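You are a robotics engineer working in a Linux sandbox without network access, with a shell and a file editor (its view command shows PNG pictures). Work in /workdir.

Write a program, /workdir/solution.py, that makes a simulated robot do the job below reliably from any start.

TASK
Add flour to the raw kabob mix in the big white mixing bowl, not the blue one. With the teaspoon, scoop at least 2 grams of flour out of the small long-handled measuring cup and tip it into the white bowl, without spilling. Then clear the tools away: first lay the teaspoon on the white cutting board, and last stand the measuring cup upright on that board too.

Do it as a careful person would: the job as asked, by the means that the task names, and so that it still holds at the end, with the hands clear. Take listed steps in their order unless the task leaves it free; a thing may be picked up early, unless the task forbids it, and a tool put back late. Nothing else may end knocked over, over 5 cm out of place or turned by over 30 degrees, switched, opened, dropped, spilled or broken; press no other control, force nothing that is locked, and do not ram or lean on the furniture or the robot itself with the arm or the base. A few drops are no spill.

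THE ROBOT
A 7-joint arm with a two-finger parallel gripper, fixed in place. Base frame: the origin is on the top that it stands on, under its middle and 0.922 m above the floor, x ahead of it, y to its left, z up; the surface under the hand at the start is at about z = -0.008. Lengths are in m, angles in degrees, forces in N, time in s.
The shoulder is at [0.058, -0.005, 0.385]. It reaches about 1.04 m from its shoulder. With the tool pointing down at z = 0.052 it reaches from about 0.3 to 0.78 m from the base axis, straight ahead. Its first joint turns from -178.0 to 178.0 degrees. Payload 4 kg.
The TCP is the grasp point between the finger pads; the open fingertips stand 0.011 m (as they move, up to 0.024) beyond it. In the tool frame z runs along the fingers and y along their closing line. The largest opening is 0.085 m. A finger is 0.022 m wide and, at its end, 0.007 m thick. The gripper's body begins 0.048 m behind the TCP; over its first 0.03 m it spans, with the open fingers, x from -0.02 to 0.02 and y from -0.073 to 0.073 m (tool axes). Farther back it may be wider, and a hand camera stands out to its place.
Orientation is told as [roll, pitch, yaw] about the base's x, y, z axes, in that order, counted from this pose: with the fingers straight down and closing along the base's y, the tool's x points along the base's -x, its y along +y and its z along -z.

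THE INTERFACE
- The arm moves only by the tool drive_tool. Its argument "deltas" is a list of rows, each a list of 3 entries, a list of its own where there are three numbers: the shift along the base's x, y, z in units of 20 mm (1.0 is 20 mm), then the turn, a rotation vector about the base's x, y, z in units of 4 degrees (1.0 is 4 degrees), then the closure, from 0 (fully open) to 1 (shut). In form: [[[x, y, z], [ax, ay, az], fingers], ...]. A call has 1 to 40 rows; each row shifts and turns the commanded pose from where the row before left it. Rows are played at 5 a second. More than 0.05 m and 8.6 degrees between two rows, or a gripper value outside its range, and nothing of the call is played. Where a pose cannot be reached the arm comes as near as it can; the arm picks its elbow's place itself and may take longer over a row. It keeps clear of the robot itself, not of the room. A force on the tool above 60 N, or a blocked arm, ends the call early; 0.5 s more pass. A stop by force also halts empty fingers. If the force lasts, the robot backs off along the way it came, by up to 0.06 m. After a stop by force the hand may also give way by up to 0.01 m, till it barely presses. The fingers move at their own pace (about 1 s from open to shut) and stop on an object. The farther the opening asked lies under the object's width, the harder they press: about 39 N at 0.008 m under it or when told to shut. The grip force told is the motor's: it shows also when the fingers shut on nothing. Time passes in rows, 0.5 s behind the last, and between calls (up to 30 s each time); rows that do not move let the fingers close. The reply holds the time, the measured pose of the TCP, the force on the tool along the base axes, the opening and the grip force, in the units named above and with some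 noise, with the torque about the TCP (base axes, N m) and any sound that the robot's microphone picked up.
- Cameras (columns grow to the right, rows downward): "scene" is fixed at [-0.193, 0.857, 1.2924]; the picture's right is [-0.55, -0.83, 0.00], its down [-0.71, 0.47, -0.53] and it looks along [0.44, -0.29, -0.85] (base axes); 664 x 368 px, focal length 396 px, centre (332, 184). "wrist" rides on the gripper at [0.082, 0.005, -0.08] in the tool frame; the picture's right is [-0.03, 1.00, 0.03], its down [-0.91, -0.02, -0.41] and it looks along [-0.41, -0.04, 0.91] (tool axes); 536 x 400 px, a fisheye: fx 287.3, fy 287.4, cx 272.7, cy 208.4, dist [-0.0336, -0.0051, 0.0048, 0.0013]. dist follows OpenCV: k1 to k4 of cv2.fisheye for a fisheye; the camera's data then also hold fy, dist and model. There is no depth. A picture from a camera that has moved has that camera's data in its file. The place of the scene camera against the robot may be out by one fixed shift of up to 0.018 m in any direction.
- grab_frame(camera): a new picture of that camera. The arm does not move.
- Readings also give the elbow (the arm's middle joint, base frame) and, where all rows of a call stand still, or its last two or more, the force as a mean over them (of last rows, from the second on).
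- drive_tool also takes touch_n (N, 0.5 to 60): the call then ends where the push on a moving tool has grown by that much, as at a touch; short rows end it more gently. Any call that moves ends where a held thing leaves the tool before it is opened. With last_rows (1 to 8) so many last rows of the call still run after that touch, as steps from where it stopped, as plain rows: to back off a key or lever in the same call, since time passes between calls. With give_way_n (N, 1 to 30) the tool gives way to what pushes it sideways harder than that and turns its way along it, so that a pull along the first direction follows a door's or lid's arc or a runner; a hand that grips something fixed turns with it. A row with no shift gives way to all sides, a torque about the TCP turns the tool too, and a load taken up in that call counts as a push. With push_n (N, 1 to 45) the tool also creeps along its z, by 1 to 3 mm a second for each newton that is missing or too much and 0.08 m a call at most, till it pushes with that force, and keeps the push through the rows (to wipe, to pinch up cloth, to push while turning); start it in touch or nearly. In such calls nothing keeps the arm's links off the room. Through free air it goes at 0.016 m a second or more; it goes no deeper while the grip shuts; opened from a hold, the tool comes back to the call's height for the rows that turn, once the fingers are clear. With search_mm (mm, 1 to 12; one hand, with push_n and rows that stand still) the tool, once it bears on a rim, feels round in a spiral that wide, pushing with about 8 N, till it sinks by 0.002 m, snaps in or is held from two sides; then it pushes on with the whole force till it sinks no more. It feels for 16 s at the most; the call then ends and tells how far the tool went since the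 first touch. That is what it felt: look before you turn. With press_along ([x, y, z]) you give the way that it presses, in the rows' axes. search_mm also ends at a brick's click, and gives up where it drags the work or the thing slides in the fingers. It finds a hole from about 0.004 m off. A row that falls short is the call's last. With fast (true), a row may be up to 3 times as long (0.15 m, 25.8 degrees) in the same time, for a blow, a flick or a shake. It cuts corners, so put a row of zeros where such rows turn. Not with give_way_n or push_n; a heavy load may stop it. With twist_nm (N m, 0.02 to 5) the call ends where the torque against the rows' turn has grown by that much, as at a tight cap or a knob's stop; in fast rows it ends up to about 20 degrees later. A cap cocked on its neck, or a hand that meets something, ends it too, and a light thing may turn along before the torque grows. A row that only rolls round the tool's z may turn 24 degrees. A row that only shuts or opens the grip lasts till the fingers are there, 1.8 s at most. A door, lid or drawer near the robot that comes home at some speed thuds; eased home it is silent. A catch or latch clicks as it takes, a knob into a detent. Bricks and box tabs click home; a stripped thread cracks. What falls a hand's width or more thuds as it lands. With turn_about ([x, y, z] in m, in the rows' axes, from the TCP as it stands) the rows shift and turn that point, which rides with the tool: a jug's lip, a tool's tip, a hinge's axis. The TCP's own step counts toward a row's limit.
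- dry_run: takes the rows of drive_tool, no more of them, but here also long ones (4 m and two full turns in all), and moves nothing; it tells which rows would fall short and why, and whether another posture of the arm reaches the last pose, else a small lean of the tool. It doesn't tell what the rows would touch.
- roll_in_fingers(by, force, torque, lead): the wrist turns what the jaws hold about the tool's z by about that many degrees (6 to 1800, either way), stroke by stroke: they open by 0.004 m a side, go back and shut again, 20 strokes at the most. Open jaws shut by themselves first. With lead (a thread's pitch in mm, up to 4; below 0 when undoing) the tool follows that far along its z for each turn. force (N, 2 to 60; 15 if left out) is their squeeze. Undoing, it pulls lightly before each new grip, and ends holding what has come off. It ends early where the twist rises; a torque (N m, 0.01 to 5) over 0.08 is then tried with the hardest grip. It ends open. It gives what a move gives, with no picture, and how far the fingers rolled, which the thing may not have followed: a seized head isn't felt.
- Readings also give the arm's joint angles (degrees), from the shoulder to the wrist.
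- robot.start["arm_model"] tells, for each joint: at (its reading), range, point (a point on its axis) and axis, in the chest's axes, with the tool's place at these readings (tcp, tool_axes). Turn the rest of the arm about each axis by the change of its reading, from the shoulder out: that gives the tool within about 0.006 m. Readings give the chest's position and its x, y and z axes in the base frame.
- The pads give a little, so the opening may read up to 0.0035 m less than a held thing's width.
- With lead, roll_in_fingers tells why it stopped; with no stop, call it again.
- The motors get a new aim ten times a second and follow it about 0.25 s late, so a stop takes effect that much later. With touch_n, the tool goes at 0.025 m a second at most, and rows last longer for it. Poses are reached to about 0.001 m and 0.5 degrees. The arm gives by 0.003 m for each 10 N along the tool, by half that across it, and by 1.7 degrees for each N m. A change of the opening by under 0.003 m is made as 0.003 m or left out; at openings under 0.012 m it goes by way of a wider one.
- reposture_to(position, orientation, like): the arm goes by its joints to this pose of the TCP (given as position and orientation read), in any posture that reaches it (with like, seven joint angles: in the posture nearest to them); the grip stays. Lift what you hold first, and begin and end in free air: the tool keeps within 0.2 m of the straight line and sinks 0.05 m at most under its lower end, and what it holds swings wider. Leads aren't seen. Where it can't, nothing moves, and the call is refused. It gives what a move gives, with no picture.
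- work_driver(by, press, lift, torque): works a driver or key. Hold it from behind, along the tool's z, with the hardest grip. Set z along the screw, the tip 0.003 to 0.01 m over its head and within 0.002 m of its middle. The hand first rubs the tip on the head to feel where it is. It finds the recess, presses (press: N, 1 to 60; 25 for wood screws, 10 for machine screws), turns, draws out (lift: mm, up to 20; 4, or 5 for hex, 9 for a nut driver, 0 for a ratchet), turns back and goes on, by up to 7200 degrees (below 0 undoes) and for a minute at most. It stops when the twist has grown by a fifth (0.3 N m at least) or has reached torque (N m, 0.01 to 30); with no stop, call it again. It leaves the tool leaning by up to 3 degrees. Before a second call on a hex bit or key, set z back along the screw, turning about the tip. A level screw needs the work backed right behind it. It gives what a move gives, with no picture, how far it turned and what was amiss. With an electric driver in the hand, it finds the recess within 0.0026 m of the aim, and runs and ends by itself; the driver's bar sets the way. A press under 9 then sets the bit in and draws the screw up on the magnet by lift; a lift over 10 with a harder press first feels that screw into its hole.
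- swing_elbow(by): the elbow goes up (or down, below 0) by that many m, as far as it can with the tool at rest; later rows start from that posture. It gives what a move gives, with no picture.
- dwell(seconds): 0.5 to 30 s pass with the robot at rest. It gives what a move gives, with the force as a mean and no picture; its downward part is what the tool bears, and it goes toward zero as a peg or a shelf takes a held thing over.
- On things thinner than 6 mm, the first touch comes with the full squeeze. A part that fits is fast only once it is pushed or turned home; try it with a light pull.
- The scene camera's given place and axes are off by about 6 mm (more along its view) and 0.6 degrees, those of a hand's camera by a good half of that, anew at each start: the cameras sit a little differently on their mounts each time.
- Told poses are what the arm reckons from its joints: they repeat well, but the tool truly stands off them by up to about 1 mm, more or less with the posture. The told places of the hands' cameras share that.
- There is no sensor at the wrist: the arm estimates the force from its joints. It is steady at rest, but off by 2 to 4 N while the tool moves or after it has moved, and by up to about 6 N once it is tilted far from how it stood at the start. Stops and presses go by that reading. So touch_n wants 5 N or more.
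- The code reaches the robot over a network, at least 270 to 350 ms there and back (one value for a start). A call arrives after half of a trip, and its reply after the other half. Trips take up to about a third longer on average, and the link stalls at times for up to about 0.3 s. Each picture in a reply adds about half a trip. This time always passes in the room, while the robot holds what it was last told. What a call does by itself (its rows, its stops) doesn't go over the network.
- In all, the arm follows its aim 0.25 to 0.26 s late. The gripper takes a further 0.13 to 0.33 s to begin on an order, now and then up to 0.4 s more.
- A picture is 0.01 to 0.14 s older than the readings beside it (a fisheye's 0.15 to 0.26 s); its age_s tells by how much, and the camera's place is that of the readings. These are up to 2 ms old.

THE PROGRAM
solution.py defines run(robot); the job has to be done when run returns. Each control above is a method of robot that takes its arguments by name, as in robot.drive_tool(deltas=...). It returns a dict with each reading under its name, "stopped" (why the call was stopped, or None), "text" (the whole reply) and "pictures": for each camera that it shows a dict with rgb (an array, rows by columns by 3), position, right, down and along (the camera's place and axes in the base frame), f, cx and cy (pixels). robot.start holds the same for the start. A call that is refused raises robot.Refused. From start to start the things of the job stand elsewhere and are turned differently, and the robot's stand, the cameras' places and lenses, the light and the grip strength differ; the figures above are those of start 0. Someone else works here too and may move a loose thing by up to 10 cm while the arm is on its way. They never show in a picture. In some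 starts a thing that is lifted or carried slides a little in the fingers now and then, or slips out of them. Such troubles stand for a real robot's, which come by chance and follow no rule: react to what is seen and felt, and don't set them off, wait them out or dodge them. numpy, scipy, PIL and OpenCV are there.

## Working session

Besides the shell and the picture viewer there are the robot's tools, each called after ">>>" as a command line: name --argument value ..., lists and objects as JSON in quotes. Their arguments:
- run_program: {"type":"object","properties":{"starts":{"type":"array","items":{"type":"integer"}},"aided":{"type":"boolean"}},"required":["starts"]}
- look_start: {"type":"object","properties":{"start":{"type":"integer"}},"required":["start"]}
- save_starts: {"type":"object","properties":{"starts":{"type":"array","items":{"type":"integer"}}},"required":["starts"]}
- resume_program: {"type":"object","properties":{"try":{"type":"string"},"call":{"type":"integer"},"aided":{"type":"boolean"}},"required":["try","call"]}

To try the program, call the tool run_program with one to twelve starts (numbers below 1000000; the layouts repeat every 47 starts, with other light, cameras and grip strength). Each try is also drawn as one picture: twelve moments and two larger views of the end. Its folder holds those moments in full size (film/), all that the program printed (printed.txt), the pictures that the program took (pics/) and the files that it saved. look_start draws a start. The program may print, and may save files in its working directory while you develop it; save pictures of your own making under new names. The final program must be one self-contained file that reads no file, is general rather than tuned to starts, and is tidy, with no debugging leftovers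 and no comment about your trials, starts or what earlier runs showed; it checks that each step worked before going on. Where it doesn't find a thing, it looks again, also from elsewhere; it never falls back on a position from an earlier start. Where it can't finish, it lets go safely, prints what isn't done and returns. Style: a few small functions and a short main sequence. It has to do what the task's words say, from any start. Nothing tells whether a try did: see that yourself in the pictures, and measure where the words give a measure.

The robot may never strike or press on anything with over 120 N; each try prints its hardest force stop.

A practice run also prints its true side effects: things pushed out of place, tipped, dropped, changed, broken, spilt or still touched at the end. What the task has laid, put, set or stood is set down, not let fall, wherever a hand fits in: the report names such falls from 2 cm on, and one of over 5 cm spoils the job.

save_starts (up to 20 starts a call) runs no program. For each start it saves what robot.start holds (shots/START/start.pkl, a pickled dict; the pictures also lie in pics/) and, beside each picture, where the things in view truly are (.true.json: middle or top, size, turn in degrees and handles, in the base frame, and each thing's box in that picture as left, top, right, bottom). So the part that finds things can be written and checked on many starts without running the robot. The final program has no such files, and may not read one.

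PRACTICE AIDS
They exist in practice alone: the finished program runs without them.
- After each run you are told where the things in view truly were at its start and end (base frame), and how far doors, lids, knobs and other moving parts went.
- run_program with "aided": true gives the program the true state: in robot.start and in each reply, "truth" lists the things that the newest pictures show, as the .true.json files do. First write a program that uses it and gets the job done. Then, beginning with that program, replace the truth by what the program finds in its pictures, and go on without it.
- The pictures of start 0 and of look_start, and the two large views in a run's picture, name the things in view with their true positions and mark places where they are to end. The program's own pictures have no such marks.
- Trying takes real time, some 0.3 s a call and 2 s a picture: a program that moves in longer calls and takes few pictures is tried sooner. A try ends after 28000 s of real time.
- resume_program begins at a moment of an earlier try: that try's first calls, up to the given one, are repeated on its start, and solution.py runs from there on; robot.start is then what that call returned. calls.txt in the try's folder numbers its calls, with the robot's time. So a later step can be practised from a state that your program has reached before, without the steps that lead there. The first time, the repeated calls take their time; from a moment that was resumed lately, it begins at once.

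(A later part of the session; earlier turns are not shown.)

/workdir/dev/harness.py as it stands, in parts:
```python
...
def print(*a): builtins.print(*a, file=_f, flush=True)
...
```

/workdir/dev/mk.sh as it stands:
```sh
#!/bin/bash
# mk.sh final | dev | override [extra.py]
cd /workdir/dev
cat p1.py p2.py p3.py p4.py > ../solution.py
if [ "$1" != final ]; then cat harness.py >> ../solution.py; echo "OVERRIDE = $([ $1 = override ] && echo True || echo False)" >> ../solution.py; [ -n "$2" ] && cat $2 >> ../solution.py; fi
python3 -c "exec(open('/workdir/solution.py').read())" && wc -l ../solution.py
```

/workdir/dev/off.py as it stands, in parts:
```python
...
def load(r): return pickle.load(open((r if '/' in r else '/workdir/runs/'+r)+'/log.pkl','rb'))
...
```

>>> run_program --starts '[36,37,38,39,40,41,42,43,44,45,46]'

```text
start 36: the program ran to its end; ended at 354 s after 138 calls; force stops 0; side effects: none; picture: runs/037_start36/film.png
truly, at the start (base frame, m): teaspoon middle [0.576, 0.323, 0.001], turned 106.0 degrees; measuring cup of flour middle [0.692, 0.37, 0.016], turned 136.0 degrees; mixing bowl middle [0.784, 0.111, 0.05], turned 76.0 degrees; cutting board middle [0.422, 0.718, -0.001], turned -52.0 degrees; pillar candle middle [0.744, -0.221, 0.359], turned -7.0 degrees; pastry brush middle [0.47, -0.093, -0.001], turned 95.0 degrees; potted orchid middle [0.864, -0.138, 0.495], turned -73.0 degrees; bowl of cilantro chutney middle [0.453, -0.29, 0.023], turned -52.0 degrees; raw kabob mix middle [0.784, 0.11, 0.019]
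truly, at the end (base frame, m): teaspoon middle [0.273, 0.736, 0.012], turned 119.0 degrees; measuring cup of flour middle [0.372, 0.597, 0.027], turned -67.0 degrees; mixing bowl middle [0.784, 0.11, 0.05], turned 77.0 degrees; cutting board middle [0.422, 0.718, -0.001], turned -52.0 degrees; piece of green pepper middle [0.418, 0.665, 0.013], turned -54.0 degrees; short zucchini piece middle [0.384, 0.714, 0.018], turned -179.0 degrees; piece of green pepper middle [0.452, 0.626, 0.016], turned -113.0 degrees; piece of green pepper middle [0.432, 0.699, 0.019], turned -82.0 degrees; piece of green pepper middle [0.426, 0.734, 0.026], turned -98.0 degrees; piece of green pepper middle [0.45, 0.705, 0.014], turned -27.0 degrees; piece of green pepper middle [0.469, 0.678, 0.013], turned -77.0 degrees; piece of green pepper middle [0.488, 0.639, 0.016], turned -116.0 degrees; piece of green pepper middle [0.44, 0.741, 0.02], turned -137.0 degrees; piece of green pepper middle [0.376, 0.756, 0.013], turned -61.0 degrees; tomato wedge middle [0.506, 0.624, 0.018], turned 108.0 degrees; piece of green pepper middle [0.425, 0.763, 0.015], turned -124.0 degrees
Trouble: stopped in row 4: the held thing left the tool; the commanded pose is now the measured one

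start 37: the program ran to its end; ended at 280 s after 96 calls; force stops 0; side effects: none; picture: runs/037_start37/film.png
truly, at the start (base frame, m): teaspoon middle [0.449, 0.25, 0.002], turned 158.0 degrees; measuring cup of flour middle [0.636, 0.306, 0.018], turned 59.0 degrees; mixing bowl middle [0.829, 0.142, 0.054], turned 114.0 degrees; cutting board middle [0.35, 0.735, 0.001], turned -47.0 degrees; bamboo skewer middle [0.435, 0.55, 0.009], turned 43.0 degrees; bamboo skewer middle [0.432, 0.558, 0.009], turned 44.0 degrees; bamboo skewer middle [0.429, 0.565, 0.009], turned 45.0 degrees; piece of green pepper middle [0.392, 0.639, 0.019], turned -108.0 degrees; bamboo skewer middle [0.444, 0.549, 0.009], turned 42.0 degrees; bamboo skewer middle [0.447, 0.542, 0.009], turned 41.0 degrees; piece of green pepper middle [0.351, 0.679, 0.015], turned -48.0 degrees; short zucchini piece middle [0.31, 0.728, 0.019], turned -174.0 degrees; piece of green pepper middle [0.429, 0.655, 0.019], turned -111.0 degrees; piece of green pepper middle [0.359, 0.718, 0.02], turned -83.0 degrees; tomato wedge middle [0.45, 0.64, 0.02], turned 113.0 degrees; piece of green pepper middle [0.405, 0.697, 0.015], turned -72.0 degrees
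truly, at the end (base frame, m): teaspoon middle [0.188, 0.739, 0.014], turned 143.0 degrees; measuring cup of flour middle [0.316, 0.617, 0.029], turned -35.0 degrees; mixing bowl middle [0.829, 0.142, 0.054], turned 114.0 degrees; cutting board middle [0.35, 0.735, 0.001], turned -47.0 degrees; piece of green pepper middle [0.351, 0.679, 0.015], turned -48.0 degrees; short zucchini piece middle [0.31, 0.728, 0.019], turned -174.0 degrees; piece of green pepper middle [0.392, 0.639, 0.019], turned -108.0 degrees; piece of green pepper middle [0.359, 0.718, 0.02], turned -83.0 degrees; piece of green pepper middle [0.352, 0.754, 0.027], turned -94.0 degrees; piece of green pepper middle [0.382, 0.724, 0.015], turned -22.0 degrees; piece of green pepper middle [0.405, 0.697, 0.015], turned -72.0 degrees; piece of green pepper middle [0.299, 0.773, 0.015], turned -56.0 degrees; piece of green pepper middle [0.429, 0.655, 0.019], turned -111.0 degrees; piece of green pepper middle [0.368, 0.763, 0.022], turned -131.0 degrees; piece of green pepper middle [0.349, 0.785, 0.018], turned -119.0 degrees; tomato wedge middle [0.45, 0.64, 0.02], turned 113.0 degrees

start 38: the program ran to its end; ended at 285 s after 95 calls; force stops 0; side effects: none; picture: runs/037_start38/film.png
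truly, at the start (base frame, m): teaspoon middle [0.349, 0.305, 0.003], turned 114.0 degrees; measuring cup of flour middle [0.545, 0.445, 0.018], turned 134.0 degrees; mixing bowl middle [0.687, 0.151, 0.053], turned -26.0 degrees; cutting board middle [0.237, 0.746, 0.001], turned -42.0 degrees; bamboo skewer middle [0.321, 0.576, 0.009], turned 48.0 degrees; bamboo skewer middle [0.333, 0.569, 0.009], turned 46.0 degrees; bamboo skewer middle [0.318, 0.583, 0.009], turned 49.0 degrees; bamboo skewer middle [0.33, 0.576, 0.009], turned 47.0 degrees; bamboo skewer middle [0.315, 0.589, 0.009], turned 49.0 degrees; piece of green pepper middle [0.279, 0.657, 0.018], turned -104.0 degrees; tomato wedge middle [0.335, 0.666, 0.021], turned 118.0 degrees; piece of green pepper middle [0.315, 0.679, 0.019], turned -106.0 degrees; piece of green pepper middle [0.239, 0.691, 0.016], turned -45.0 degrees; piece of green pepper middle [0.291, 0.715, 0.016], turned -67.0 degrees; piece of green pepper middle [0.244, 0.731, 0.021], turned -77.0 degrees; tomato wedge middle [0.38, 0.705, 0.021], turned -75.0 degrees
truly, at the end (base frame, m): teaspoon middle [0.082, 0.722, 0.014], turned 125.0 degrees; measuring cup of flour middle [0.204, 0.613, 0.03], turned -45.0 degrees; mixing bowl middle [0.687, 0.151, 0.053], turned -26.0 degrees; cutting board middle [0.237, 0.746, 0.001], turned -42.0 degrees; piece of green pepper middle [0.239, 0.691, 0.016], turned -45.0 degrees; short zucchini piece middle [0.198, 0.733, 0.02], turned -170.0 degrees; piece of green pepper middle [0.279, 0.657, 0.018], turned -104.0 degrees; piece of green pepper middle [0.244, 0.731, 0.021], turned -77.0 degrees; piece of green pepper middle [0.237, 0.766, 0.027], turned -88.0 degrees; piece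 of green pepper middle [0.267, 0.739, 0.016], turned -18.0 degrees; piece of green pepper middle [0.291, 0.715, 0.016], turned -67.0 degrees; piece of green pepper middle [0.315, 0.679, 0.019], turned -106.0 degrees; piece of green pepper middle [0.188, 0.778, 0.015], turned -49.0 degrees; bamboo skewer middle [0.315, 0.589, 0.009], turned 49.0 degrees; piece of green pepper middle [0.254, 0.777, 0.022], turned -129.0 degrees; bamboo skewer middle [0.318, 0.583, 0.009], turned 49.0 degrees

start 39: the program ran to its end; ended at 434 s after 165 calls; force stops 0; side effects: none; picture: runs/037_start39/film.png
truly, at the start (base frame, m): teaspoon middle [0.433, 0.415, -0.001], turned -36.0 degrees; measuring cup of flour middle [0.571, 0.436, 0.014], turned -118.0 degrees; mixing bowl middle [0.524, 0.166, 0.049], turned -126.0 degrees; cutting board middle [0.246, 0.748, -0.002], turned -40.0 degrees; raw kabob mix middle [0.524, 0.167, 0.018]; bamboo skewer middle [0.361, 0.574, 0.006], turned 48.0 degrees; bamboo skewer middle [0.348, 0.581, 0.006], turned 50.0 degrees; bamboo skewer middle [0.357, 0.581, 0.006], turned 49.0 degrees; bamboo skewer middle [0.345, 0.588, 0.006], turned 51.0 degrees; bamboo skewer middle [0.341, 0.594, 0.006], turned 52.0 degrees; piece of green pepper middle [0.297, 0.66, 0.015], turned -101.0 degrees; tomato wedge middle [0.352, 0.668, 0.018], turned 120.0 degrees; pastry brush middle [0.443, -0.027, -0.003], turned 163.0 degrees; piece of green pepper middle [0.331, 0.681, 0.016], turned -104.0 degrees
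truly, at the end (base frame, m): teaspoon middle [0.092, 0.734, 0.011], turned 139.0 degrees; measuring cup of flour middle [0.233, 0.624, 0.026], turned -38.0 degrees; mixing bowl middle [0.524, 0.166, 0.049], turned -126.0 degrees; cutting board middle [0.246, 0.748, -0.002], turned -40.0 degrees; piece of green pepper middle [0.254, 0.695, 0.012], turned -42.0 degrees; short zucchini piece middle [0.209, 0.737, 0.016], turned -167.0 degrees; piece of green pepper middle [0.297, 0.66, 0.015], turned -101.0 degrees; piece of green pepper middle [0.259, 0.732, 0.018], turned -73.0 degrees; piece of green pepper middle [0.247, 0.765, 0.025], turned -85.0 degrees; piece of green pepper middle [0.277, 0.74, 0.013], turned -15.0 degrees; piece of green pepper middle [0.303, 0.717, 0.012], turned -65.0 degrees; piece of green pepper middle [0.331, 0.681, 0.016], turned -104.0 degrees; piece of green pepper middle [0.258, 0.776, 0.019], turned -127.0 degrees; piece of green pepper middle [0.191, 0.779, 0.012], turned -48.0 degrees; tomato wedge middle [0.352, 0.668, 0.018], turned 120.0 degrees; piece of green pepper middle [0.239, 0.795, 0.015], turned -112.0 degrees
Trouble: the teaspoon is not where it was
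Trouble: stopped in row 6: the held thing left the tool; the commanded pose is now the measured one

start 40: the program ran to its end; ended at 320 s after 123 calls; force stops 0; side effects: none; picture: runs/037_start40/film.png
truly, at the start (base frame, m): teaspoon middle [0.492, 0.367, 0.004], turned 8.0 degrees; measuring cup of flour middle [0.598, 0.314, 0.019], turned 75.0 degrees; mixing bowl middle [0.876, 0.198, 0.055], turned -91.0 degrees; cutting board middle [0.321, 0.739, 0.003], turned -44.0 degrees; bamboo skewer middle [0.403, 0.563, 0.011], turned 46.0 degrees; bamboo skewer middle [0.4, 0.57, 0.011], turned 47.0 degrees; bamboo skewer middle [0.397, 0.577, 0.011], turned 48.0 degrees; bamboo skewer middle [0.415, 0.555, 0.011], turned 44.0 degrees; bamboo skewer middle [0.412, 0.562, 0.011], turned 45.0 degrees; piece of green pepper middle [0.362, 0.647, 0.02], turned -106.0 degrees; piece of green pepper middle [0.322, 0.683, 0.017], turned -47.0 degrees; piece of green pepper middle [0.399, 0.667, 0.021], turned -108.0 degrees; tomato wedge middle [0.419, 0.654, 0.023], turned 116.0 degrees; short zucchini piece middle [0.281, 0.728, 0.021], turned -172.0 degrees; piece of green pepper middle [0.329, 0.723, 0.022], turned -80.0 degrees; piece of green pepper middle [0.374, 0.705, 0.017], turned -69.0 degrees
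truly, at the end (base frame, m): teaspoon middle [0.16, 0.732, 0.016], turned 126.0 degrees; measuring cup of flour middle [0.277, 0.615, 0.031], turned -42.0 degrees; mixing bowl middle [0.876, 0.198, 0.055], turned -91.0 degrees; cutting board middle [0.321, 0.739, 0.003], turned -44.0 degrees; piece of green pepper middle [0.322, 0.683, 0.017], turned -47.0 degrees; short zucchini piece middle [0.281, 0.728, 0.021], turned -172.0 degrees; piece of green pepper middle [0.362, 0.647, 0.02], turned -106.0 degrees; piece of green pepper middle [0.328, 0.723, 0.022], turned -79.0 degrees; piece of green pepper middle [0.323, 0.758, 0.027], turned -92.0 degrees; piece of green pepper middle [0.351, 0.73, 0.018], turned -20.0 degrees; piece of green pepper middle [0.272, 0.773, 0.017], turned -51.0 degrees; piece of green pepper middle [0.375, 0.705, 0.017], turned -69.0 degrees; piece of green pepper middle [0.399, 0.667, 0.021], turned -108.0 degrees; piece of green pepper middle [0.34, 0.768, 0.022], turned -129.0 degrees; piece of green pepper middle [0.32, 0.789, 0.02], turned -117.0 degrees; bamboo skewer middle [0.397, 0.577, 0.011], turned 48.0 degrees
Trouble: stopped in row 8: the held thing left the tool; the commanded pose is now the measured one

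start 41: the program ran to its end; ended at 222 s after 80 calls; force stops 0; side effects: none; picture: runs/037_start41/film.png
truly, at the start (base frame, m): teaspoon middle [0.571, 0.527, 0.007], turned 80.0 degrees; measuring cup of flour middle [0.506, 0.302, 0.022], turned -119.0 degrees; mixing bowl middle [0.688, 0.095, 0.058], turned 68.0 degrees; cutting board middle [0.312, 0.781, 0.005], turned -45.0 degrees; raw kabob mix middle [0.687, 0.095, 0.026]; pastry brush middle [0.428, -0.056, 0.005], turned 148.0 degrees; pillar candle middle [0.769, -0.168, 0.38], turned -90.0 degrees; potted orchid middle [0.875, -0.039, 0.519], turned -37.0 degrees; bowl of cilantro chutney middle [0.47, -0.252, 0.029], turned -45.0 degrees
truly, at the end (base frame, m): teaspoon middle [0.151, 0.769, 0.018], turned 137.0 degrees; measuring cup of flour middle [0.292, 0.644, 0.033], turned 120.0 degrees; mixing bowl middle [0.688, 0.095, 0.058], turned 68.0 degrees; cutting board middle [0.312, 0.781, 0.005], turned -45.0 degrees; piece of green pepper middle [0.354, 0.688, 0.023], turned -106.0 degrees; bamboo skewer middle [0.39, 0.618, 0.013], turned 47.0 degrees; bamboo skewer middle [0.393, 0.611, 0.013], turned 46.0 degrees; bamboo skewer middle [0.396, 0.603, 0.013], turned 45.0 degrees; bamboo skewer middle [0.405, 0.603, 0.013], turned 44.0 degrees; bamboo skewer middle [0.408, 0.596, 0.013], turned 44.0 degrees; piece of green pepper middle [0.313, 0.726, 0.019], turned -47.0 degrees; piece of green pepper middle [0.391, 0.708, 0.022], turned -109.0 degrees; tomato wedge middle [0.411, 0.694, 0.025], turned 115.0 degrees; piece of green pepper middle [0.366, 0.746, 0.02], turned -70.0 degrees; piece of green pepper middle [0.32, 0.765, 0.024], turned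 -81.0 degrees; short zucchini piece middle [0.272, 0.772, 0.024], turned -172.0 degrees

start 42: the program ran to its end; ended at 392 s after 141 calls; force stops 0; side effects: none; picture: runs/037_start42/film.png
truly, at the start (base frame, m): teaspoon middle [0.541, 0.54, -0.002], turned -57.0 degrees; measuring cup of flour middle [0.513, 0.402, 0.013], turned -171.0 degrees; mixing bowl middle [0.653, 0.137, 0.047], turned -26.0 degrees; cutting board middle [0.266, 0.761, -0.003], turned -40.0 degrees; bamboo skewer middle [0.374, 0.59, 0.004], turned 49.0 degrees; bamboo skewer middle [0.361, 0.597, 0.004], turned 50.0 degrees; bamboo skewer middle [0.37, 0.597, 0.004], turned 49.0 degrees; bamboo skewer middle [0.358, 0.603, 0.004], turned 51.0 degrees; bamboo skewer middle [0.355, 0.61, 0.004], turned 52.0 degrees; piece of green pepper middle [0.313, 0.675, 0.013], turned -101.0 degrees; tomato wedge middle [0.369, 0.685, 0.015], turned 120.0 degrees; piece of green pepper middle [0.348, 0.697, 0.014], turned -104.0 degrees; piece of green pepper middle [0.271, 0.708, 0.011], turned -42.0 degrees
truly, at the end (base frame, m): teaspoon middle [0.118, 0.74, 0.01], turned 133.0 degrees; measuring cup of flour middle [0.239, 0.645, 0.024], turned -42.0 degrees; mixing bowl middle [0.653, 0.137, 0.047], turned -26.0 degrees; cutting board middle [0.266, 0.761, -0.003], turned -40.0 degrees; piece of green pepper middle [0.271, 0.708, 0.011], turned -42.0 degrees; short zucchini piece middle [0.228, 0.748, 0.015], turned -167.0 degrees; piece of green pepper middle [0.275, 0.746, 0.016], turned -75.0 degrees; piece of green pepper middle [0.313, 0.675, 0.013], turned -101.0 degrees; piece of green pepper middle [0.265, 0.781, 0.021], turned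 -86.0 degrees; piece of green pepper middle [0.296, 0.755, 0.011], turned -15.0 degrees; piece of green pepper middle [0.321, 0.732, 0.011], turned -65.0 degrees; piece of green pepper middle [0.216, 0.791, 0.01], turned -46.0 degrees; piece of green pepper middle [0.348, 0.697, 0.014], turned -104.0 degrees; piece of green pepper middle [0.282, 0.791, 0.015], turned -123.0 degrees; piece of green pepper middle [0.26, 0.809, 0.013], turned -112.0 degrees; tomato wedge middle [0.369, 0.685, 0.015], turned 120.0 degrees

start 43: the program ran to its end; ended at 323 s after 119 calls; force stops 0; side effects: none; picture: runs/037_start43/film.png
truly, at the start (base frame, m): teaspoon middle [0.471, 0.48, 0.0], turned 42.0 degrees; measuring cup of flour middle [0.62, 0.505, 0.016], turned 66.0 degrees; mixing bowl middle [0.637, 0.159, 0.052], turned -122.0 degrees; cutting board middle [0.259, 0.771, -0.001], turned -40.0 degrees; bamboo skewer middle [0.369, 0.594, 0.007], turned 48.0 degrees; bamboo skewer middle [0.365, 0.6, 0.007], turned 49.0 degrees; bamboo skewer middle [0.356, 0.6, 0.007], turned 50.0 degrees; bamboo skewer middle [0.353, 0.607, 0.007], turned 51.0 degrees; bamboo skewer middle [0.349, 0.614, 0.007], turned 52.0 degrees; raw kabob mix middle [0.637, 0.159, 0.02]
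truly, at the end (base frame, m): teaspoon middle [0.095, 0.743, 0.012], turned 140.0 degrees; measuring cup of flour middle [0.225, 0.642, 0.028], turned -44.0 degrees; mixing bowl middle [0.637, 0.159, 0.052], turned -122.0 degrees; cutting board middle [0.259, 0.771, -0.001], turned -40.0 degrees; piece of green pepper middle [0.264, 0.715, 0.013], turned -42.0 degrees; short zucchini piece middle [0.219, 0.757, 0.018], turned -167.0 degrees; piece of green pepper middle [0.269, 0.755, 0.019], turned -75.0 degrees; piece of green pepper middle [0.307, 0.682, 0.015], turned -101.0 degrees; piece of green pepper middle [0.259, 0.791, 0.026], turned -87.0 degrees; piece of green pepper middle [0.29, 0.765, 0.014], turned -15.0 degrees; piece of green pepper middle [0.207, 0.802, 0.013], turned -46.0 degrees; piece of green pepper middle [0.316, 0.741, 0.014], turned -65.0 degrees; piece of green pepper middle [0.273, 0.802, 0.02], turned -127.0 degrees; piece of green pepper middle [0.343, 0.706, 0.016], turned -104.0 degrees; piece of green pepper middle [0.254, 0.822, 0.015], turned -112.0 degrees; bamboo skewer middle [0.349, 0.614, 0.007], turned 52.0 degrees

start 44: the program ran to its end; ended at 266 s after 103 calls; force stops 0; side effects: none; picture: runs/037_start44/film.png
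truly, at the start (base frame, m): teaspoon middle [0.538, 0.649, 0.005], turned -103.0 degrees; measuring cup of flour middle [0.609, 0.537, 0.019], turned 143.0 degrees; mixing bowl middle [0.648, 0.229, 0.054], turned -43.0 degrees; cutting board middle [0.312, 0.861, 0.003], turned -40.0 degrees; pillar candle middle [0.856, 0.012, 0.359], turned -7.0 degrees; bowl of cilantro chutney middle [0.541, -0.106, 0.026], turned -40.0 degrees; pastry brush middle [0.494, 0.093, 0.003], turned 102.0 degrees; raw kabob mix middle [0.648, 0.229, 0.023]; oil dish middle [0.45, -0.207, 0.019], turned -4.0 degrees; potted orchid middle [0.93, 0.128, 0.492], turned -39.0 degrees; spare baking sheet middle [0.293, -0.062, 0.009], turned -40.0 degrees
truly, at the end (base frame, m): teaspoon middle [0.196, 0.824, 0.016], turned 117.0 degrees; measuring cup of flour middle [0.303, 0.734, 0.031], turned 137.0 degrees; mixing bowl middle [0.648, 0.229, 0.054], turned -43.0 degrees; cutting board middle [0.312, 0.861, 0.003], turned -40.0 degrees; piece of green pepper middle [0.357, 0.778, 0.02], turned -101.0 degrees; bamboo skewer middle [0.396, 0.716, 0.011], turned 52.0 degrees; bamboo skewer middle [0.399, 0.71, 0.011], turned 51.0 degrees; bamboo skewer middle [0.402, 0.704, 0.011], turned 50.0 degrees; bamboo skewer middle [0.41, 0.704, 0.011], turned 49.0 degrees; bamboo skewer middle [0.414, 0.697, 0.011], turned 48.0 degrees; piece of green pepper middle [0.317, 0.81, 0.017], turned -42.0 degrees; piece of green pepper middle [0.389, 0.799, 0.021], turned -104.0 degrees; tomato wedge middle [0.409, 0.788, 0.022], turned 120.0 degrees; piece of green pepper middle [0.323, 0.845, 0.023], turned -71.0 degrees; piece of green pepper middle [0.364, 0.833, 0.017], turned -67.0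 degrees; short zucchini piece middle [0.275, 0.849, 0.021], turned -167.0 degrees
truly, parts that move: cutlery drawer slides from 0 (shut) to 323 (open) mm: 63.6 at the start, 63.6 to 63.6 on the way, 63.6 at the end

start 45: the program ran to its end; ended at 261 s after 94 calls; force stops 0; side effects: none; picture: runs/037_start45/film.png
truly, at the start (base frame, m): teaspoon middle [0.501, 0.557, 0.002], turned -28.0 degrees; measuring cup of flour middle [0.548, 0.392, 0.017], turned 19.0 degrees; mixing bowl middle [0.78, 0.22, 0.053], turned -4.0 degrees; cutting board middle [0.239, 0.76, 0.0], turned -41.0 degrees; bamboo skewer middle [0.328, 0.59, 0.008], turned 49.0 degrees; bamboo skewer middle [0.325, 0.596, 0.008], turned 50.0 degrees; bamboo skewer middle [0.341, 0.583, 0.008], turned 47.0 degrees; bamboo skewer middle [0.322, 0.603, 0.008], turned 51.0 degrees; bamboo skewer middle [0.337, 0.59, 0.008], turned 48.0 degrees; piece of green pepper middle [0.283, 0.671, 0.018], turned -102.0 degrees; piece of green pepper middle [0.242, 0.704, 0.015], turned -44.0 degrees; piece of green pepper middle [0.319, 0.694, 0.018], turned -105.0 degrees; tomato wedge middle [0.34, 0.682, 0.02], turned 119.0 degrees
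truly, at the end (base frame, m): teaspoon middle [0.075, 0.737, 0.013], turned 121.0 degrees; measuring cup of flour middle [0.204, 0.633, 0.029], turned -40.0 degrees; mixing bowl middle [0.78, 0.22, 0.053], turned -4.0 degrees; cutting board middle [0.239, 0.76, 0.0], turned -41.0 degrees; piece of green pepper middle [0.242, 0.704, 0.015], turned -44.0 degrees; short zucchini piece middle [0.199, 0.746, 0.019], turned -169.0 degrees; piece of green pepper middle [0.283, 0.671, 0.018], turned -102.0 degrees; piece of green pepper middle [0.246, 0.745, 0.02], turned -75.0 degrees; piece of green pepper middle [0.237, 0.779, 0.027], turned -82.0 degrees; piece of green pepper middle [0.269, 0.755, 0.015], turned -16.0 degrees; piece of green pepper middle [0.187, 0.791, 0.014], turned -49.0 degrees; piece of green pepper middle [0.294, 0.73, 0.014], turned -66.0 degrees; piece of green pepper middle [0.319, 0.694, 0.018], turned -105.0 degrees; piece of green pepper middle [0.256, 0.793, 0.023], turned -126.0 degrees; piece of green pepper middle [0.235, 0.808, 0.017], turned -113.0 degrees; bamboo skewer middle [0.322, 0.603, 0.008], turned 51.0 degrees

start 46: the program ran to its end; ended at 1286 s after 480 calls; force stops 0; side effects: teaspoon tipped; teaspoon is still touched; picture: runs/037_start46/film.png
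truly, at the start (base frame, m): teaspoon middle [0.488, 0.468, 0.005], turned -107.0 degrees; measuring cup of flour middle [0.557, 0.349, 0.02], turned -133.0 degrees; mixing bowl middle [0.709, 0.146, 0.054], turned 139.0 degrees; cutting board middle [0.255, 0.708, 0.004], turned -42.0 degrees; bamboo skewer middle [0.35, 0.537, 0.012], turned 46.0 degrees; bamboo skewer middle [0.347, 0.544, 0.012], turned 47.0 degrees; bamboo skewer middle [0.338, 0.544, 0.012], turned 48.0 degrees; bamboo skewer middle [0.335, 0.55, 0.012], turned 49.0 degrees; bamboo skewer middle [0.332, 0.557, 0.012], turned 50.0 degrees
truly, at the end (base frame, m): teaspoon middle [0.585, 0.387, 0.203], turned -21.0 degrees; measuring cup of flour middle [0.509, 0.349, 0.02], turned -124.0 degrees; mixing bowl middle [0.709, 0.146, 0.054], turned 139.0 degrees; cutting board middle [0.255, 0.708, 0.004], turned -42.0 degrees; bamboo skewer middle [0.35, 0.537, 0.012], turned 46.0 degrees; bamboo skewer middle [0.347, 0.544, 0.012], turned 47.0 degrees; bamboo skewer middle [0.338, 0.544, 0.012], turned 48.0 degrees; bamboo skewer middle [0.335, 0.55, 0.012], turned 49.0 degrees; bamboo skewer middle [0.332, 0.557, 0.012], turned 50.0 degrees; piece of red onion middle [0.435, 0.641, 0.017], turned 58.0 degrees; raw kabob mix middle [0.709, 0.145, 0.024]; tomato wedge middle [0.351, 0.631, 0.024], turned 118.0 degrees; piece of red onion middle [0.477, 0.69, 0.017], turned 38.0 degrees; tomato wedge middle [0.394, 0.669, 0.024], turned -74.0 degrees; piece of green pepper middle [0.33, 0.644, 0.022], turned -106.0 degrees; tomato wedge middle [0.424, 0.696, 0.024], turned -67.0 degrees
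truly, parts that move: head of the pepper mill turns from 0 (shut) to 360 (open) degrees: -0 at the start, -0 to -0 on the way, -0 at the end
Trouble: the teaspoon did not stay where it was put
Trouble: the arm fell short
Trouble: the arm fell short
Trouble: the teaspoon is not where it was
Trouble: the teaspoon is not to be seen
Trouble: the teaspoon is not to be seen
Trouble: the teaspoon is not to be seen
Trouble: the teaspoon is not where it was
Trouble: the teaspoon is not to be seen
Trouble: the teaspoon is not to be seen
Trouble: the teaspoon is not to be seen
Trouble: the teaspoon is not to be seen
Trouble: the teaspoon is not to be seen
Trouble: the teaspoon is not to be seen
Not done: laying the teaspoon on the board
Trouble: the hand met something
Trouble: the hand met something
Trouble: the hand met something
Trouble: the hand met something
Trouble: the hand met something
Trouble: the hand met something
Trouble: the hand met something
Trouble: the hand met something
Trouble: the hand met something
Trouble: the hand met something
Trouble: the hand met something
Trouble: the hand met something
Trouble: the hand met something
Trouble: the hand met something
Not done: standing the cup on the board
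```

```bash
cd /workdir; ls runs/037_start46 runs/037_start46/pics | head -70; head -90 runs/037_start46/calls.txt | cut -c1-220
```

```text
runs/037_start46:
calls.txt
film
film.png
pics
printed.txt
solution.py

runs/037_start46/pics:
000_scene.json
000_scene.png
000_wrist.json
000_wrist.png
001_scene.json
001_scene.png
004_wrist.json
004_wrist.png
008_wrist.json
008_wrist.png
011_wrist.json
011_wrist.png
015_wrist.json
015_wrist.png
019_wrist.json
019_wrist.png
022_wrist.json
022_wrist.png
029_wrist.json
029_wrist.png
031_wrist.json
031_wrist.png
039_wrist.json
039_wrist.png
047_wrist.json
047_wrist.png
053_wrist.json
053_wrist.png
064_wrist.json
064_wrist.png
070_wrist.json
070_wrist.png
077_wrist.json
077_wrist.png
083_wrist.json
083_wrist.png
091_wrist.json
091_wrist.png
092_wrist.json
092_wrist.png
098_wrist.json
098_wrist.png
102_wrist.json
102_wrist.png
106_wrist.json
106_wrist.png
114_wrist.json
114_wrist.png
117_wrist.json
117_wrist.png
121_wrist.json
121_wrist.png
123_wrist.json
123_wrist.png
130_wrist.json
130_wrist.png
142_wrist.json
142_wrist.png
149_wrist.json
149_wrist.png
152_wrist.json
1 0.2 s grab_frame
2 10.1 s reposture_to
3 10.4 s grab_frame
4 17.3 s reposture_to
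5 18.4 s drive_tool
6 18.8 s grab_frame
7 24.4 s reposture_to
8 24.8 s grab_frame
9 29.9 s reposture_to
10 31.0 s drive_tool
11 31.3 s grab_frame
12 32.6 s drive_tool
13 36.7 s reposture_to
14 37.0 s grab_frame
15 42.3 s reposture_to
16 42.7 s grab_frame
17 57.6 s drive_tool
18 58.7 s drive_tool
19 59.9 s drive_tool
20 65.8 s reposture_to
21 66.1 s grab_frame
22 68.5 s reposture_to
23 68.9 s grab_frame
24 70.3 s drive_tool
25 71.4 s drive_tool
26 72.6 s drive_tool
27 76.7 s reposture_to
28 78.6 s drive_tool
29 79.0 s grab_frame
30 80.3 s drive_tool
31 82.8 s drive_tool
32 84.7 s drive_tool
33 87.9 s drive_tool
34 90.2 s drive_tool
35 90.6 s grab_frame
36 92.8 s drive_tool
37 94.4 s drive_tool
38 97.9 s drive_tool
39 99.0 s drive_tool
40 99.3 s grab_frame
41 101.7 s drive_tool
42 104.1 s drive_tool
43 111.9 s drive_tool
44 119.9 s drive_tool
45 121.6 s drive_tool
46 123.7 s drive_tool
47 126.0 s drive_tool
48 126.4 s grab_frame
49 128.5 s drive_tool
50 140.7 s reposture_to
51 142.6 s drive_tool
52 143.0 s grab_frame
53 144.4 s drive_tool
54 146.9 s drive_tool
55 148.8 s drive_tool
56 152.0 s drive_tool
57 154.1 s drive_tool
58 154.5 s grab_frame
59 156.7 s drive_tool
60 158.4 s drive_tool
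61 161.5 s drive_tool
62 162.6 s drive_tool
63 162.9 s grab_frame
64 165.5 s drive_tool
65 167.9 s drive_tool
66 170.3 s drive_tool
67 174.7 s reposture_to
68 176.6 s drive_tool
69 177.0 s grab_frame
70 177.6 s grab_frame
71 180.5 s drive_tool
72 189.4 s drive_tool
73 192.0 s drive_tool
74 199.0 s drive_tool
75 199.4 s grab_frame
76 205.4 s drive_tool
77 212.2 s drive_tool
78 212.6 s grab_frame
79 214.0 s drive_tool
80 222.2 s drive_tool
81 222.5 s grab_frame
82 230.1 s drive_tool
83 231.8 s drive_tool
84 233.7 s drive_tool
85 237.2 s drive_tool
86 239.2 s drive_tool
87 241.5 s drive_tool
88 241.9 s grab_frame
89 243.9 s drive_tool
90 248.7 s reposture_to
```

View /workdir/runs/037_start46/film.png

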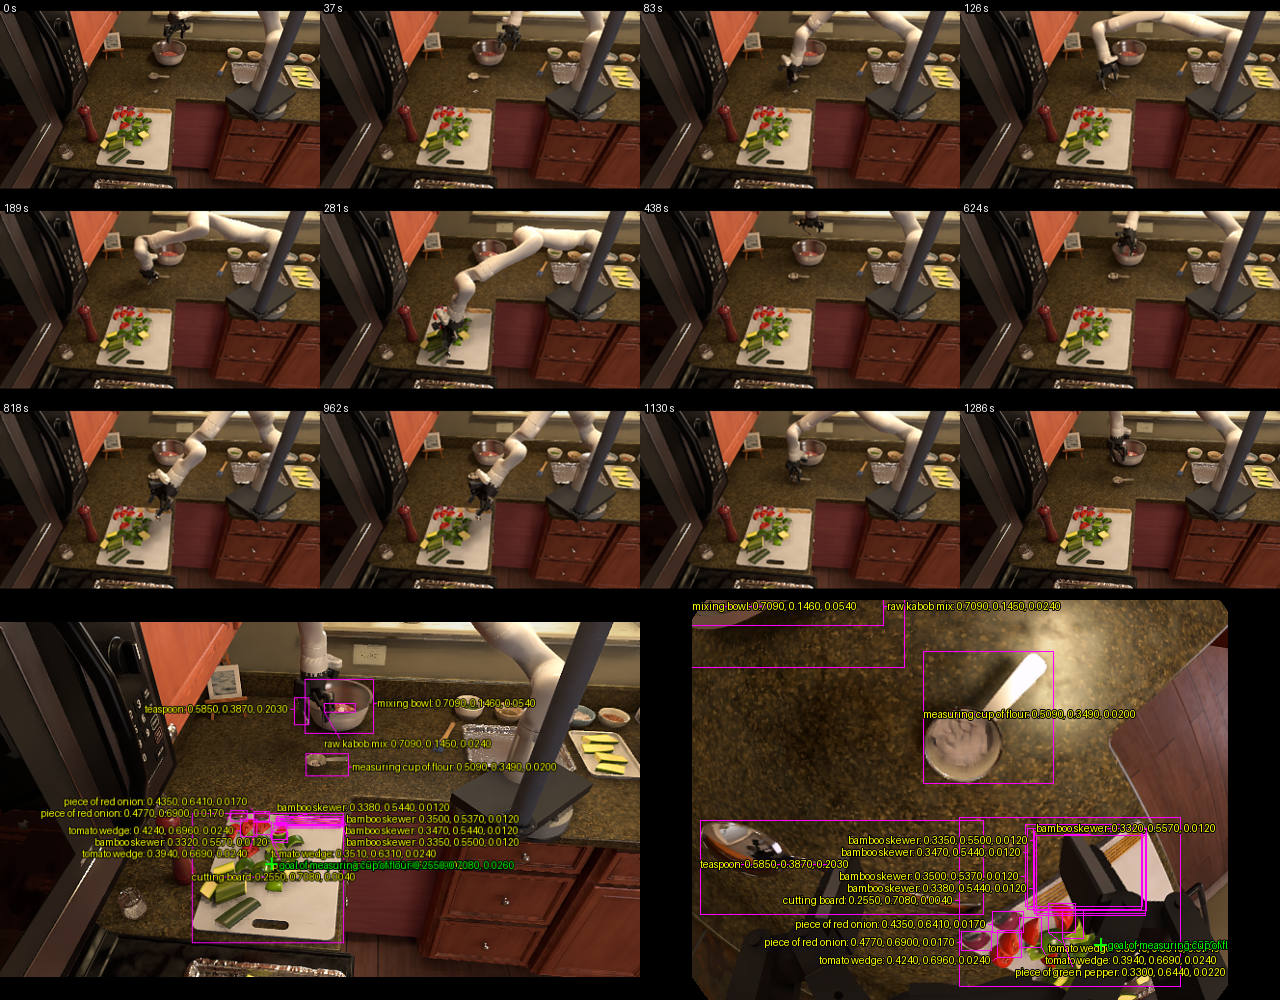

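```bash
cd /workdir; sed -n 88,175p runs/037_start46/calls.txt | awk '{printf "%s %s %s; ", $1,$2,$4}'; echo; ls runs/037_start46/pics/*wrist.png | sed 's/.*\///;s/_wrist.png//' | tr '\n' ' '; cat runs/037_start46/pics/123_wrist.json; cat > dev/mp.py <<'E'
import sys, glob, cv2, numpy as np, json
d=sys.argv[1]; fs=sorted(glob.glob(d+'/pics/*wrist.png')); fs=eval('fs'+sys.argv[2]); nc=int(sys.argv[3]) if len(sys.argv)>3 else 3
ims=[]
for f in fs:
    im=cv2.imread(f); j=json.load(open(f[:-4]+'.json'))
    cv2.putText(im,f.split('/')[-1][:3]+' '+str(j.get('time_s','')),(5,20),0,.7,(0,255,255),2); ims.append(im)
while len(ims)%nc: ims.append(0*ims[0])
cv2.imwrite('/workdir/dev/m.png',np.vstack([np.hstack(ims[i:i+nc]) for i in range(0,len(ims),nc)]))
E
python3 dev/mp.py runs/037_start46 '[17:29]' 3
```

```text
88 241.9 grab_frame; 89 243.9 drive_tool; 90 248.7 reposture_to; 91 249.1 grab_frame; 92 253.3 reposture_to; 93 254.4 drive_tool; 94 254.9 grab_frame; 95 260.8 reposture_to; 96 261.2 grab_frame; 97 266.9 drive_tool; 98 268.0 drive_tool; 99 269.3 drive_tool; 100 272.9 reposture_to; 101 274.6 drive_tool; 102 274.9 grab_frame; 103 277.5 drive_tool; 104 279.3 drive_tool; 105 281.4 drive_tool; 106 283.0 drive_tool; 107 284.7 drive_tool; 108 285.9 drive_tool; 109 287.8 drive_tool; 110 289.5 drive_tool; 111 290.6 reposture_to; 112 292.3 drive_tool; 113 292.7 grab_frame; 114 294.2 drive_tool; 115 295.5 drive_tool; 116 296.8 drive_tool; 117 298.5 drive_tool; 118 302.0 reposture_to; 119 302.4 grab_frame; 120 307.2 reposture_to; 121 308.2 drive_tool; 122 308.6 grab_frame; 123 313.1 reposture_to; 124 313.5 grab_frame; 125 321.3 reposture_to; 126 321.7 grab_frame; 127 328.6 reposture_to; 128 329.7 drive_tool; 129 330.0 grab_frame; 130 335.7 reposture_to; 131 336.1 grab_frame; 132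 341.2 reposture_to; 133 342.3 drive_tool; 134 342.7 grab_frame; 135 344.0 drive_tool; 136 348.2 reposture_to; 137 348.6 grab_frame; 138 354.1 reposture_to; 139 354.4 grab_frame; 140 363.3 drive_tool; 141 364.4 drive_tool; 142 365.7 drive_tool; 143 374.4 reposture_to; 144 374.7 grab_frame; 145 379.5 reposture_to; 146 380.6 drive_tool; 147 381.0 grab_frame; 148 385.6 reposture_to; 149 386.1 grab_frame; 150 393.7 reposture_to; 151 394.1 grab_frame; 152 401.0 reposture_to; 153 402.0 drive_tool; 154 402.3 grab_frame; 155 408.0 reposture_to; 156 408.4 grab_frame; 157 413.5 reposture_to; 158 414.6 drive_tool; 159 414.9 grab_frame; 160 416.2 drive_tool; 161 420.4 reposture_to; 162 420.8 grab_frame; 163 426.2 reposture_to; 164 426.6 grab_frame; 165 435.2 drive_tool; 166 436.4 drive_tool; 167 437.6 drive_tool; 168 446.3 reposture_to; 169 446.6 grab_frame; 170 451.4 reposture_to; 171 452.5 drive_tool; 172 452.9 grab_frame; 173 457.4 reposture_to; 174 457.8 grab_frame; 175 465.0 reposture_to; 
000 004 008 011 015 019 022 029 031 039 047 053 064 070 077 083 091 092 098 102 106 114 117 121 123 130 142 149 152 155 157 161 163 166 170 172 178 181 183 185 189 191 194 198 200 206 209 211 214 217 219 222 226 228 234 237 239 241 245 247 250 253 255 259 265 268 270 272 276 278 281 284 286 292 295 297 299 303 305 308 311 313 319 322 324 326 329 332 335 338 340 345 349 351 353 356 358 361 364 367 372 375 377 379 383 385 388 391 393 398 402 404 406 409 411 414 417 419 426 434 442 451 459 467 476 484 492 501 509 517 526 534 {"position": [0.0911, 0.6972, 0.3267], "right": [0.672, 0.7172, 0.1844], "down": [0.5879, -0.6681, 0.4563], "along": [0.4504, -0.1983, -0.8706], "f": 302.1, "cx": 270.3, "cy": 197.7, "fy": 302.2, "dist": [-0.0443, 0.0087, 0.0, 0.0003], "model": "fisheye", "age_s": 0.245}
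```

View /workdir/dev/m.png

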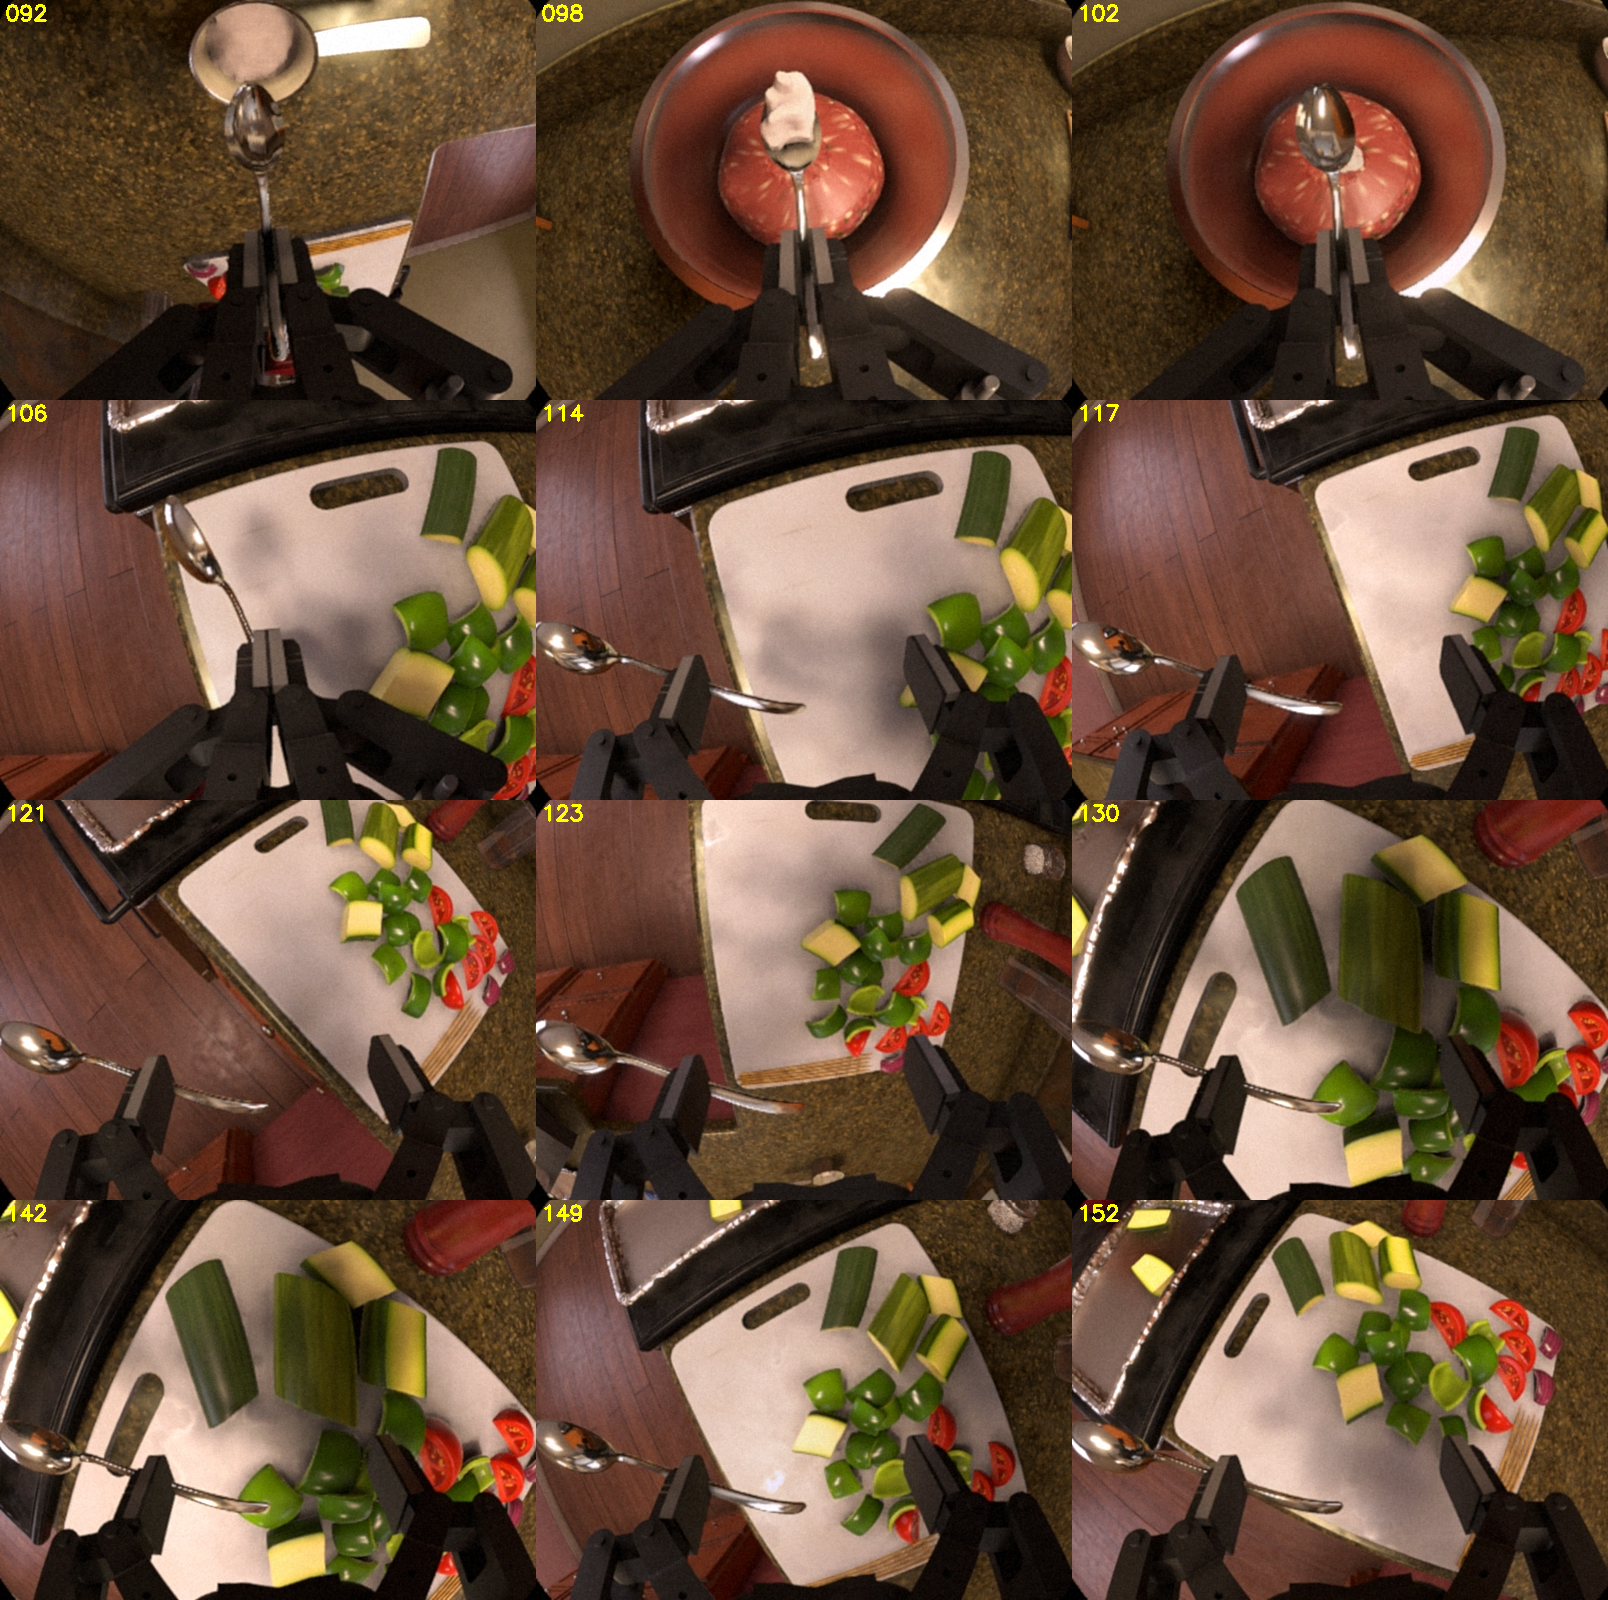

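```bash
cd /workdir; cat > solution.py <<'E'
def run(robot):
    s = robot.start
    print(s['time_s'], s['position'], s['orientation'], s['finger_gap'], s['gripper_force'], s['force'])
    r = robot.grab_frame(camera='wrist')
    print([t for t in r.get('truth') or [] if t['name']=='teaspoon'])
E
```

```text
(no output)
```

>>> resume_program --try "037_start46" --call 80 --aided true

```text
start 46: the program ran to its end; ended at 223 s after 1 calls; force stops 0; side effects: teaspoon tipped; teaspoon is still touched; picture: runs/038_start46/film.png
truly, at the start (base frame, m): teaspoon middle [0.488, 0.468, 0.005], turned -107.0 degrees; measuring cup of flour middle [0.557, 0.349, 0.02], turned -133.0 degrees; mixing bowl middle [0.709, 0.146, 0.054], turned 139.0 degrees; cutting board middle [0.255, 0.708, 0.004], turned -42.0 degrees; bamboo skewer middle [0.35, 0.537, 0.012], turned 46.0 degrees; bamboo skewer middle [0.347, 0.544, 0.012], turned 47.0 degrees; bamboo skewer middle [0.338, 0.544, 0.012], turned 48.0 degrees; bamboo skewer middle [0.335, 0.55, 0.012], turned 49.0 degrees; bamboo skewer middle [0.332, 0.557, 0.012], turned 50.0 degrees
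truly, at the end (base frame, m): teaspoon middle [0.107, 0.672, 0.083], turned 151.0 degrees; measuring cup of flour middle [0.557, 0.349, 0.02], turned -133.0 degrees; mixing bowl middle [0.709, 0.146, 0.054], turned 139.0 degrees; cutting board middle [0.255, 0.708, 0.004], turned -42.0 degrees; short zucchini piece middle [0.217, 0.695, 0.022], turned -170.0 degrees; piece of green pepper middle [0.208, 0.738, 0.018], turned -48.0 degrees; piece of green pepper middle [0.257, 0.655, 0.018], turned -45.0 degrees; piece of green pepper middle [0.262, 0.693, 0.023], turned -77.0 degrees; piece of green pepper middle [0.255, 0.726, 0.029], turned -86.0 degrees; piece of green pepper middle [0.253, 0.755, 0.02], turned -114.0 degrees; piece of green pepper middle [0.272, 0.738, 0.024], turned -128.0 degrees; piece of green pepper middle [0.284, 0.702, 0.018], turned -18.0 degrees; piece of green pepper middle [0.296, 0.622, 0.02], turned -103.0 degrees; piece of green pepper middle [0.307, 0.678, 0.018], turned -67.0 degrees; skin-on zucchini slice middle [0.192, 0.851, 0.018], turned -84.0 degrees; thick zucchini chunk middle [0.248, 0.829, 0.029], turned -102.0 degrees
222.2 [0.1277, 0.6639, 0.0983] [-1.9, 33.3, -55.2] 0.0014 85.1 [1.5, -0.9, 2.7]
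[{'name': 'teaspoon', 'centre': [0.107, 0.672, 0.083], 'size': [0.136, 0.028, 0.014], 'yaw': 151.0, 'tilt': 121, 'foot_top_z': [0.051, 0.116], 'handles': [[0.123, 0.663, 0.079]]}]
```

```bash
cd /workdir; cat > solution.py <<'E'
def run(robot):
    s = robot.start
    print(s['time_s'], s['position'], s['orientation'], s['finger_gap'], s['gripper_force'], s['force'], s['joint angles'])
    print(s['text'][:600])
    r = robot.grab_frame(camera='wrist')
    print([t for t in r.get('truth') or [] if t['name']=='teaspoon'])
E
```

```text
(no output)
```

>>> resume_program --try "037_start46" --call 79 --aided true

```text
start 46: the program ran to its end; ended at 215 s after 1 calls; force stops 0; side effects: teaspoon is still touched; picture: runs/039_start46/film.png
truly, at the start (base frame, m): teaspoon middle [0.488, 0.468, 0.005], turned -107.0 degrees; measuring cup of flour middle [0.557, 0.349, 0.02], turned -133.0 degrees; mixing bowl middle [0.709, 0.146, 0.054], turned 139.0 degrees; cutting board middle [0.255, 0.708, 0.004], turned -42.0 degrees; bamboo skewer middle [0.35, 0.537, 0.012], turned 46.0 degrees; bamboo skewer middle [0.347, 0.544, 0.012], turned 47.0 degrees; bamboo skewer middle [0.338, 0.544, 0.012], turned 48.0 degrees; bamboo skewer middle [0.335, 0.55, 0.012], turned 49.0 degrees; bamboo skewer middle [0.332, 0.557, 0.012], turned 50.0 degrees
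truly, at the end (base frame, m): teaspoon middle [0.663, 0.197, 0.154], turned -46.0 degrees; measuring cup of flour middle [0.557, 0.349, 0.02], turned -133.0 degrees; mixing bowl middle [0.709, 0.146, 0.054], turned 139.0 degrees; cutting board middle [0.255, 0.708, 0.004], turned -42.0 degrees; raw kabob mix middle [0.709, 0.145, 0.024]; framed landscape print middle [0.997, 0.445, 0.135], turned -117.0 degrees; pastry brush middle [0.401, -0.095, 0.004], turned 115.0 degrees; small easel middle [1.028, 0.429, 0.126], turned -117.0 degrees
214.0 [0.6476, 0.2134, 0.1719] [-1.0, 38.4, 131.5] 0.0068 92.7 [-0.4, 0.7, 1.5] [56.9, 59.5, 37.6, 78.3, 9.3, 44.1, -91.5]
time_s: 214.0
position: [0.6476, 0.2134, 0.1719]
orientation: [-1.0, 38.4, 131.5]
force: [-0.4, 0.7, 1.5]
mean force: [-0.42, 0.71, 1.44]
wrist_torque: [0.06, -0.08, -0.25]
finger_gap: 0.0068
gripper_force: 92.7
joint angles: [56.9, 59.5, 37.6, 78.3, 9.3, 44.1, -91.5]
elbow: [0.264, 0.3021, 0.5952]
joints allow a turn about the tool's z of: [130.0, -300.0]
chest position: [-0.0001, 0.0, 0.3849]
chest axes: [[1.0, 0.0, 0.0], [0.0, 1.0, 0.0], [0.0, 0.0, 1.0]]
[{'name': 'teaspoon', 'centre': [0.663, 0.197, 0.154], 'size': [0.136, 0.028, 0.014], 'yaw': -46.0, 'tilt': 18, 'foot_top_z': [0.136, 0.172], 'handles': [[0.65, 0.21, 0.152]]}]
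```

```bash
cd /workdir; python3 dev/mp.py runs/037_start46 '[9:18]' 3
```

```text
(no output)
```

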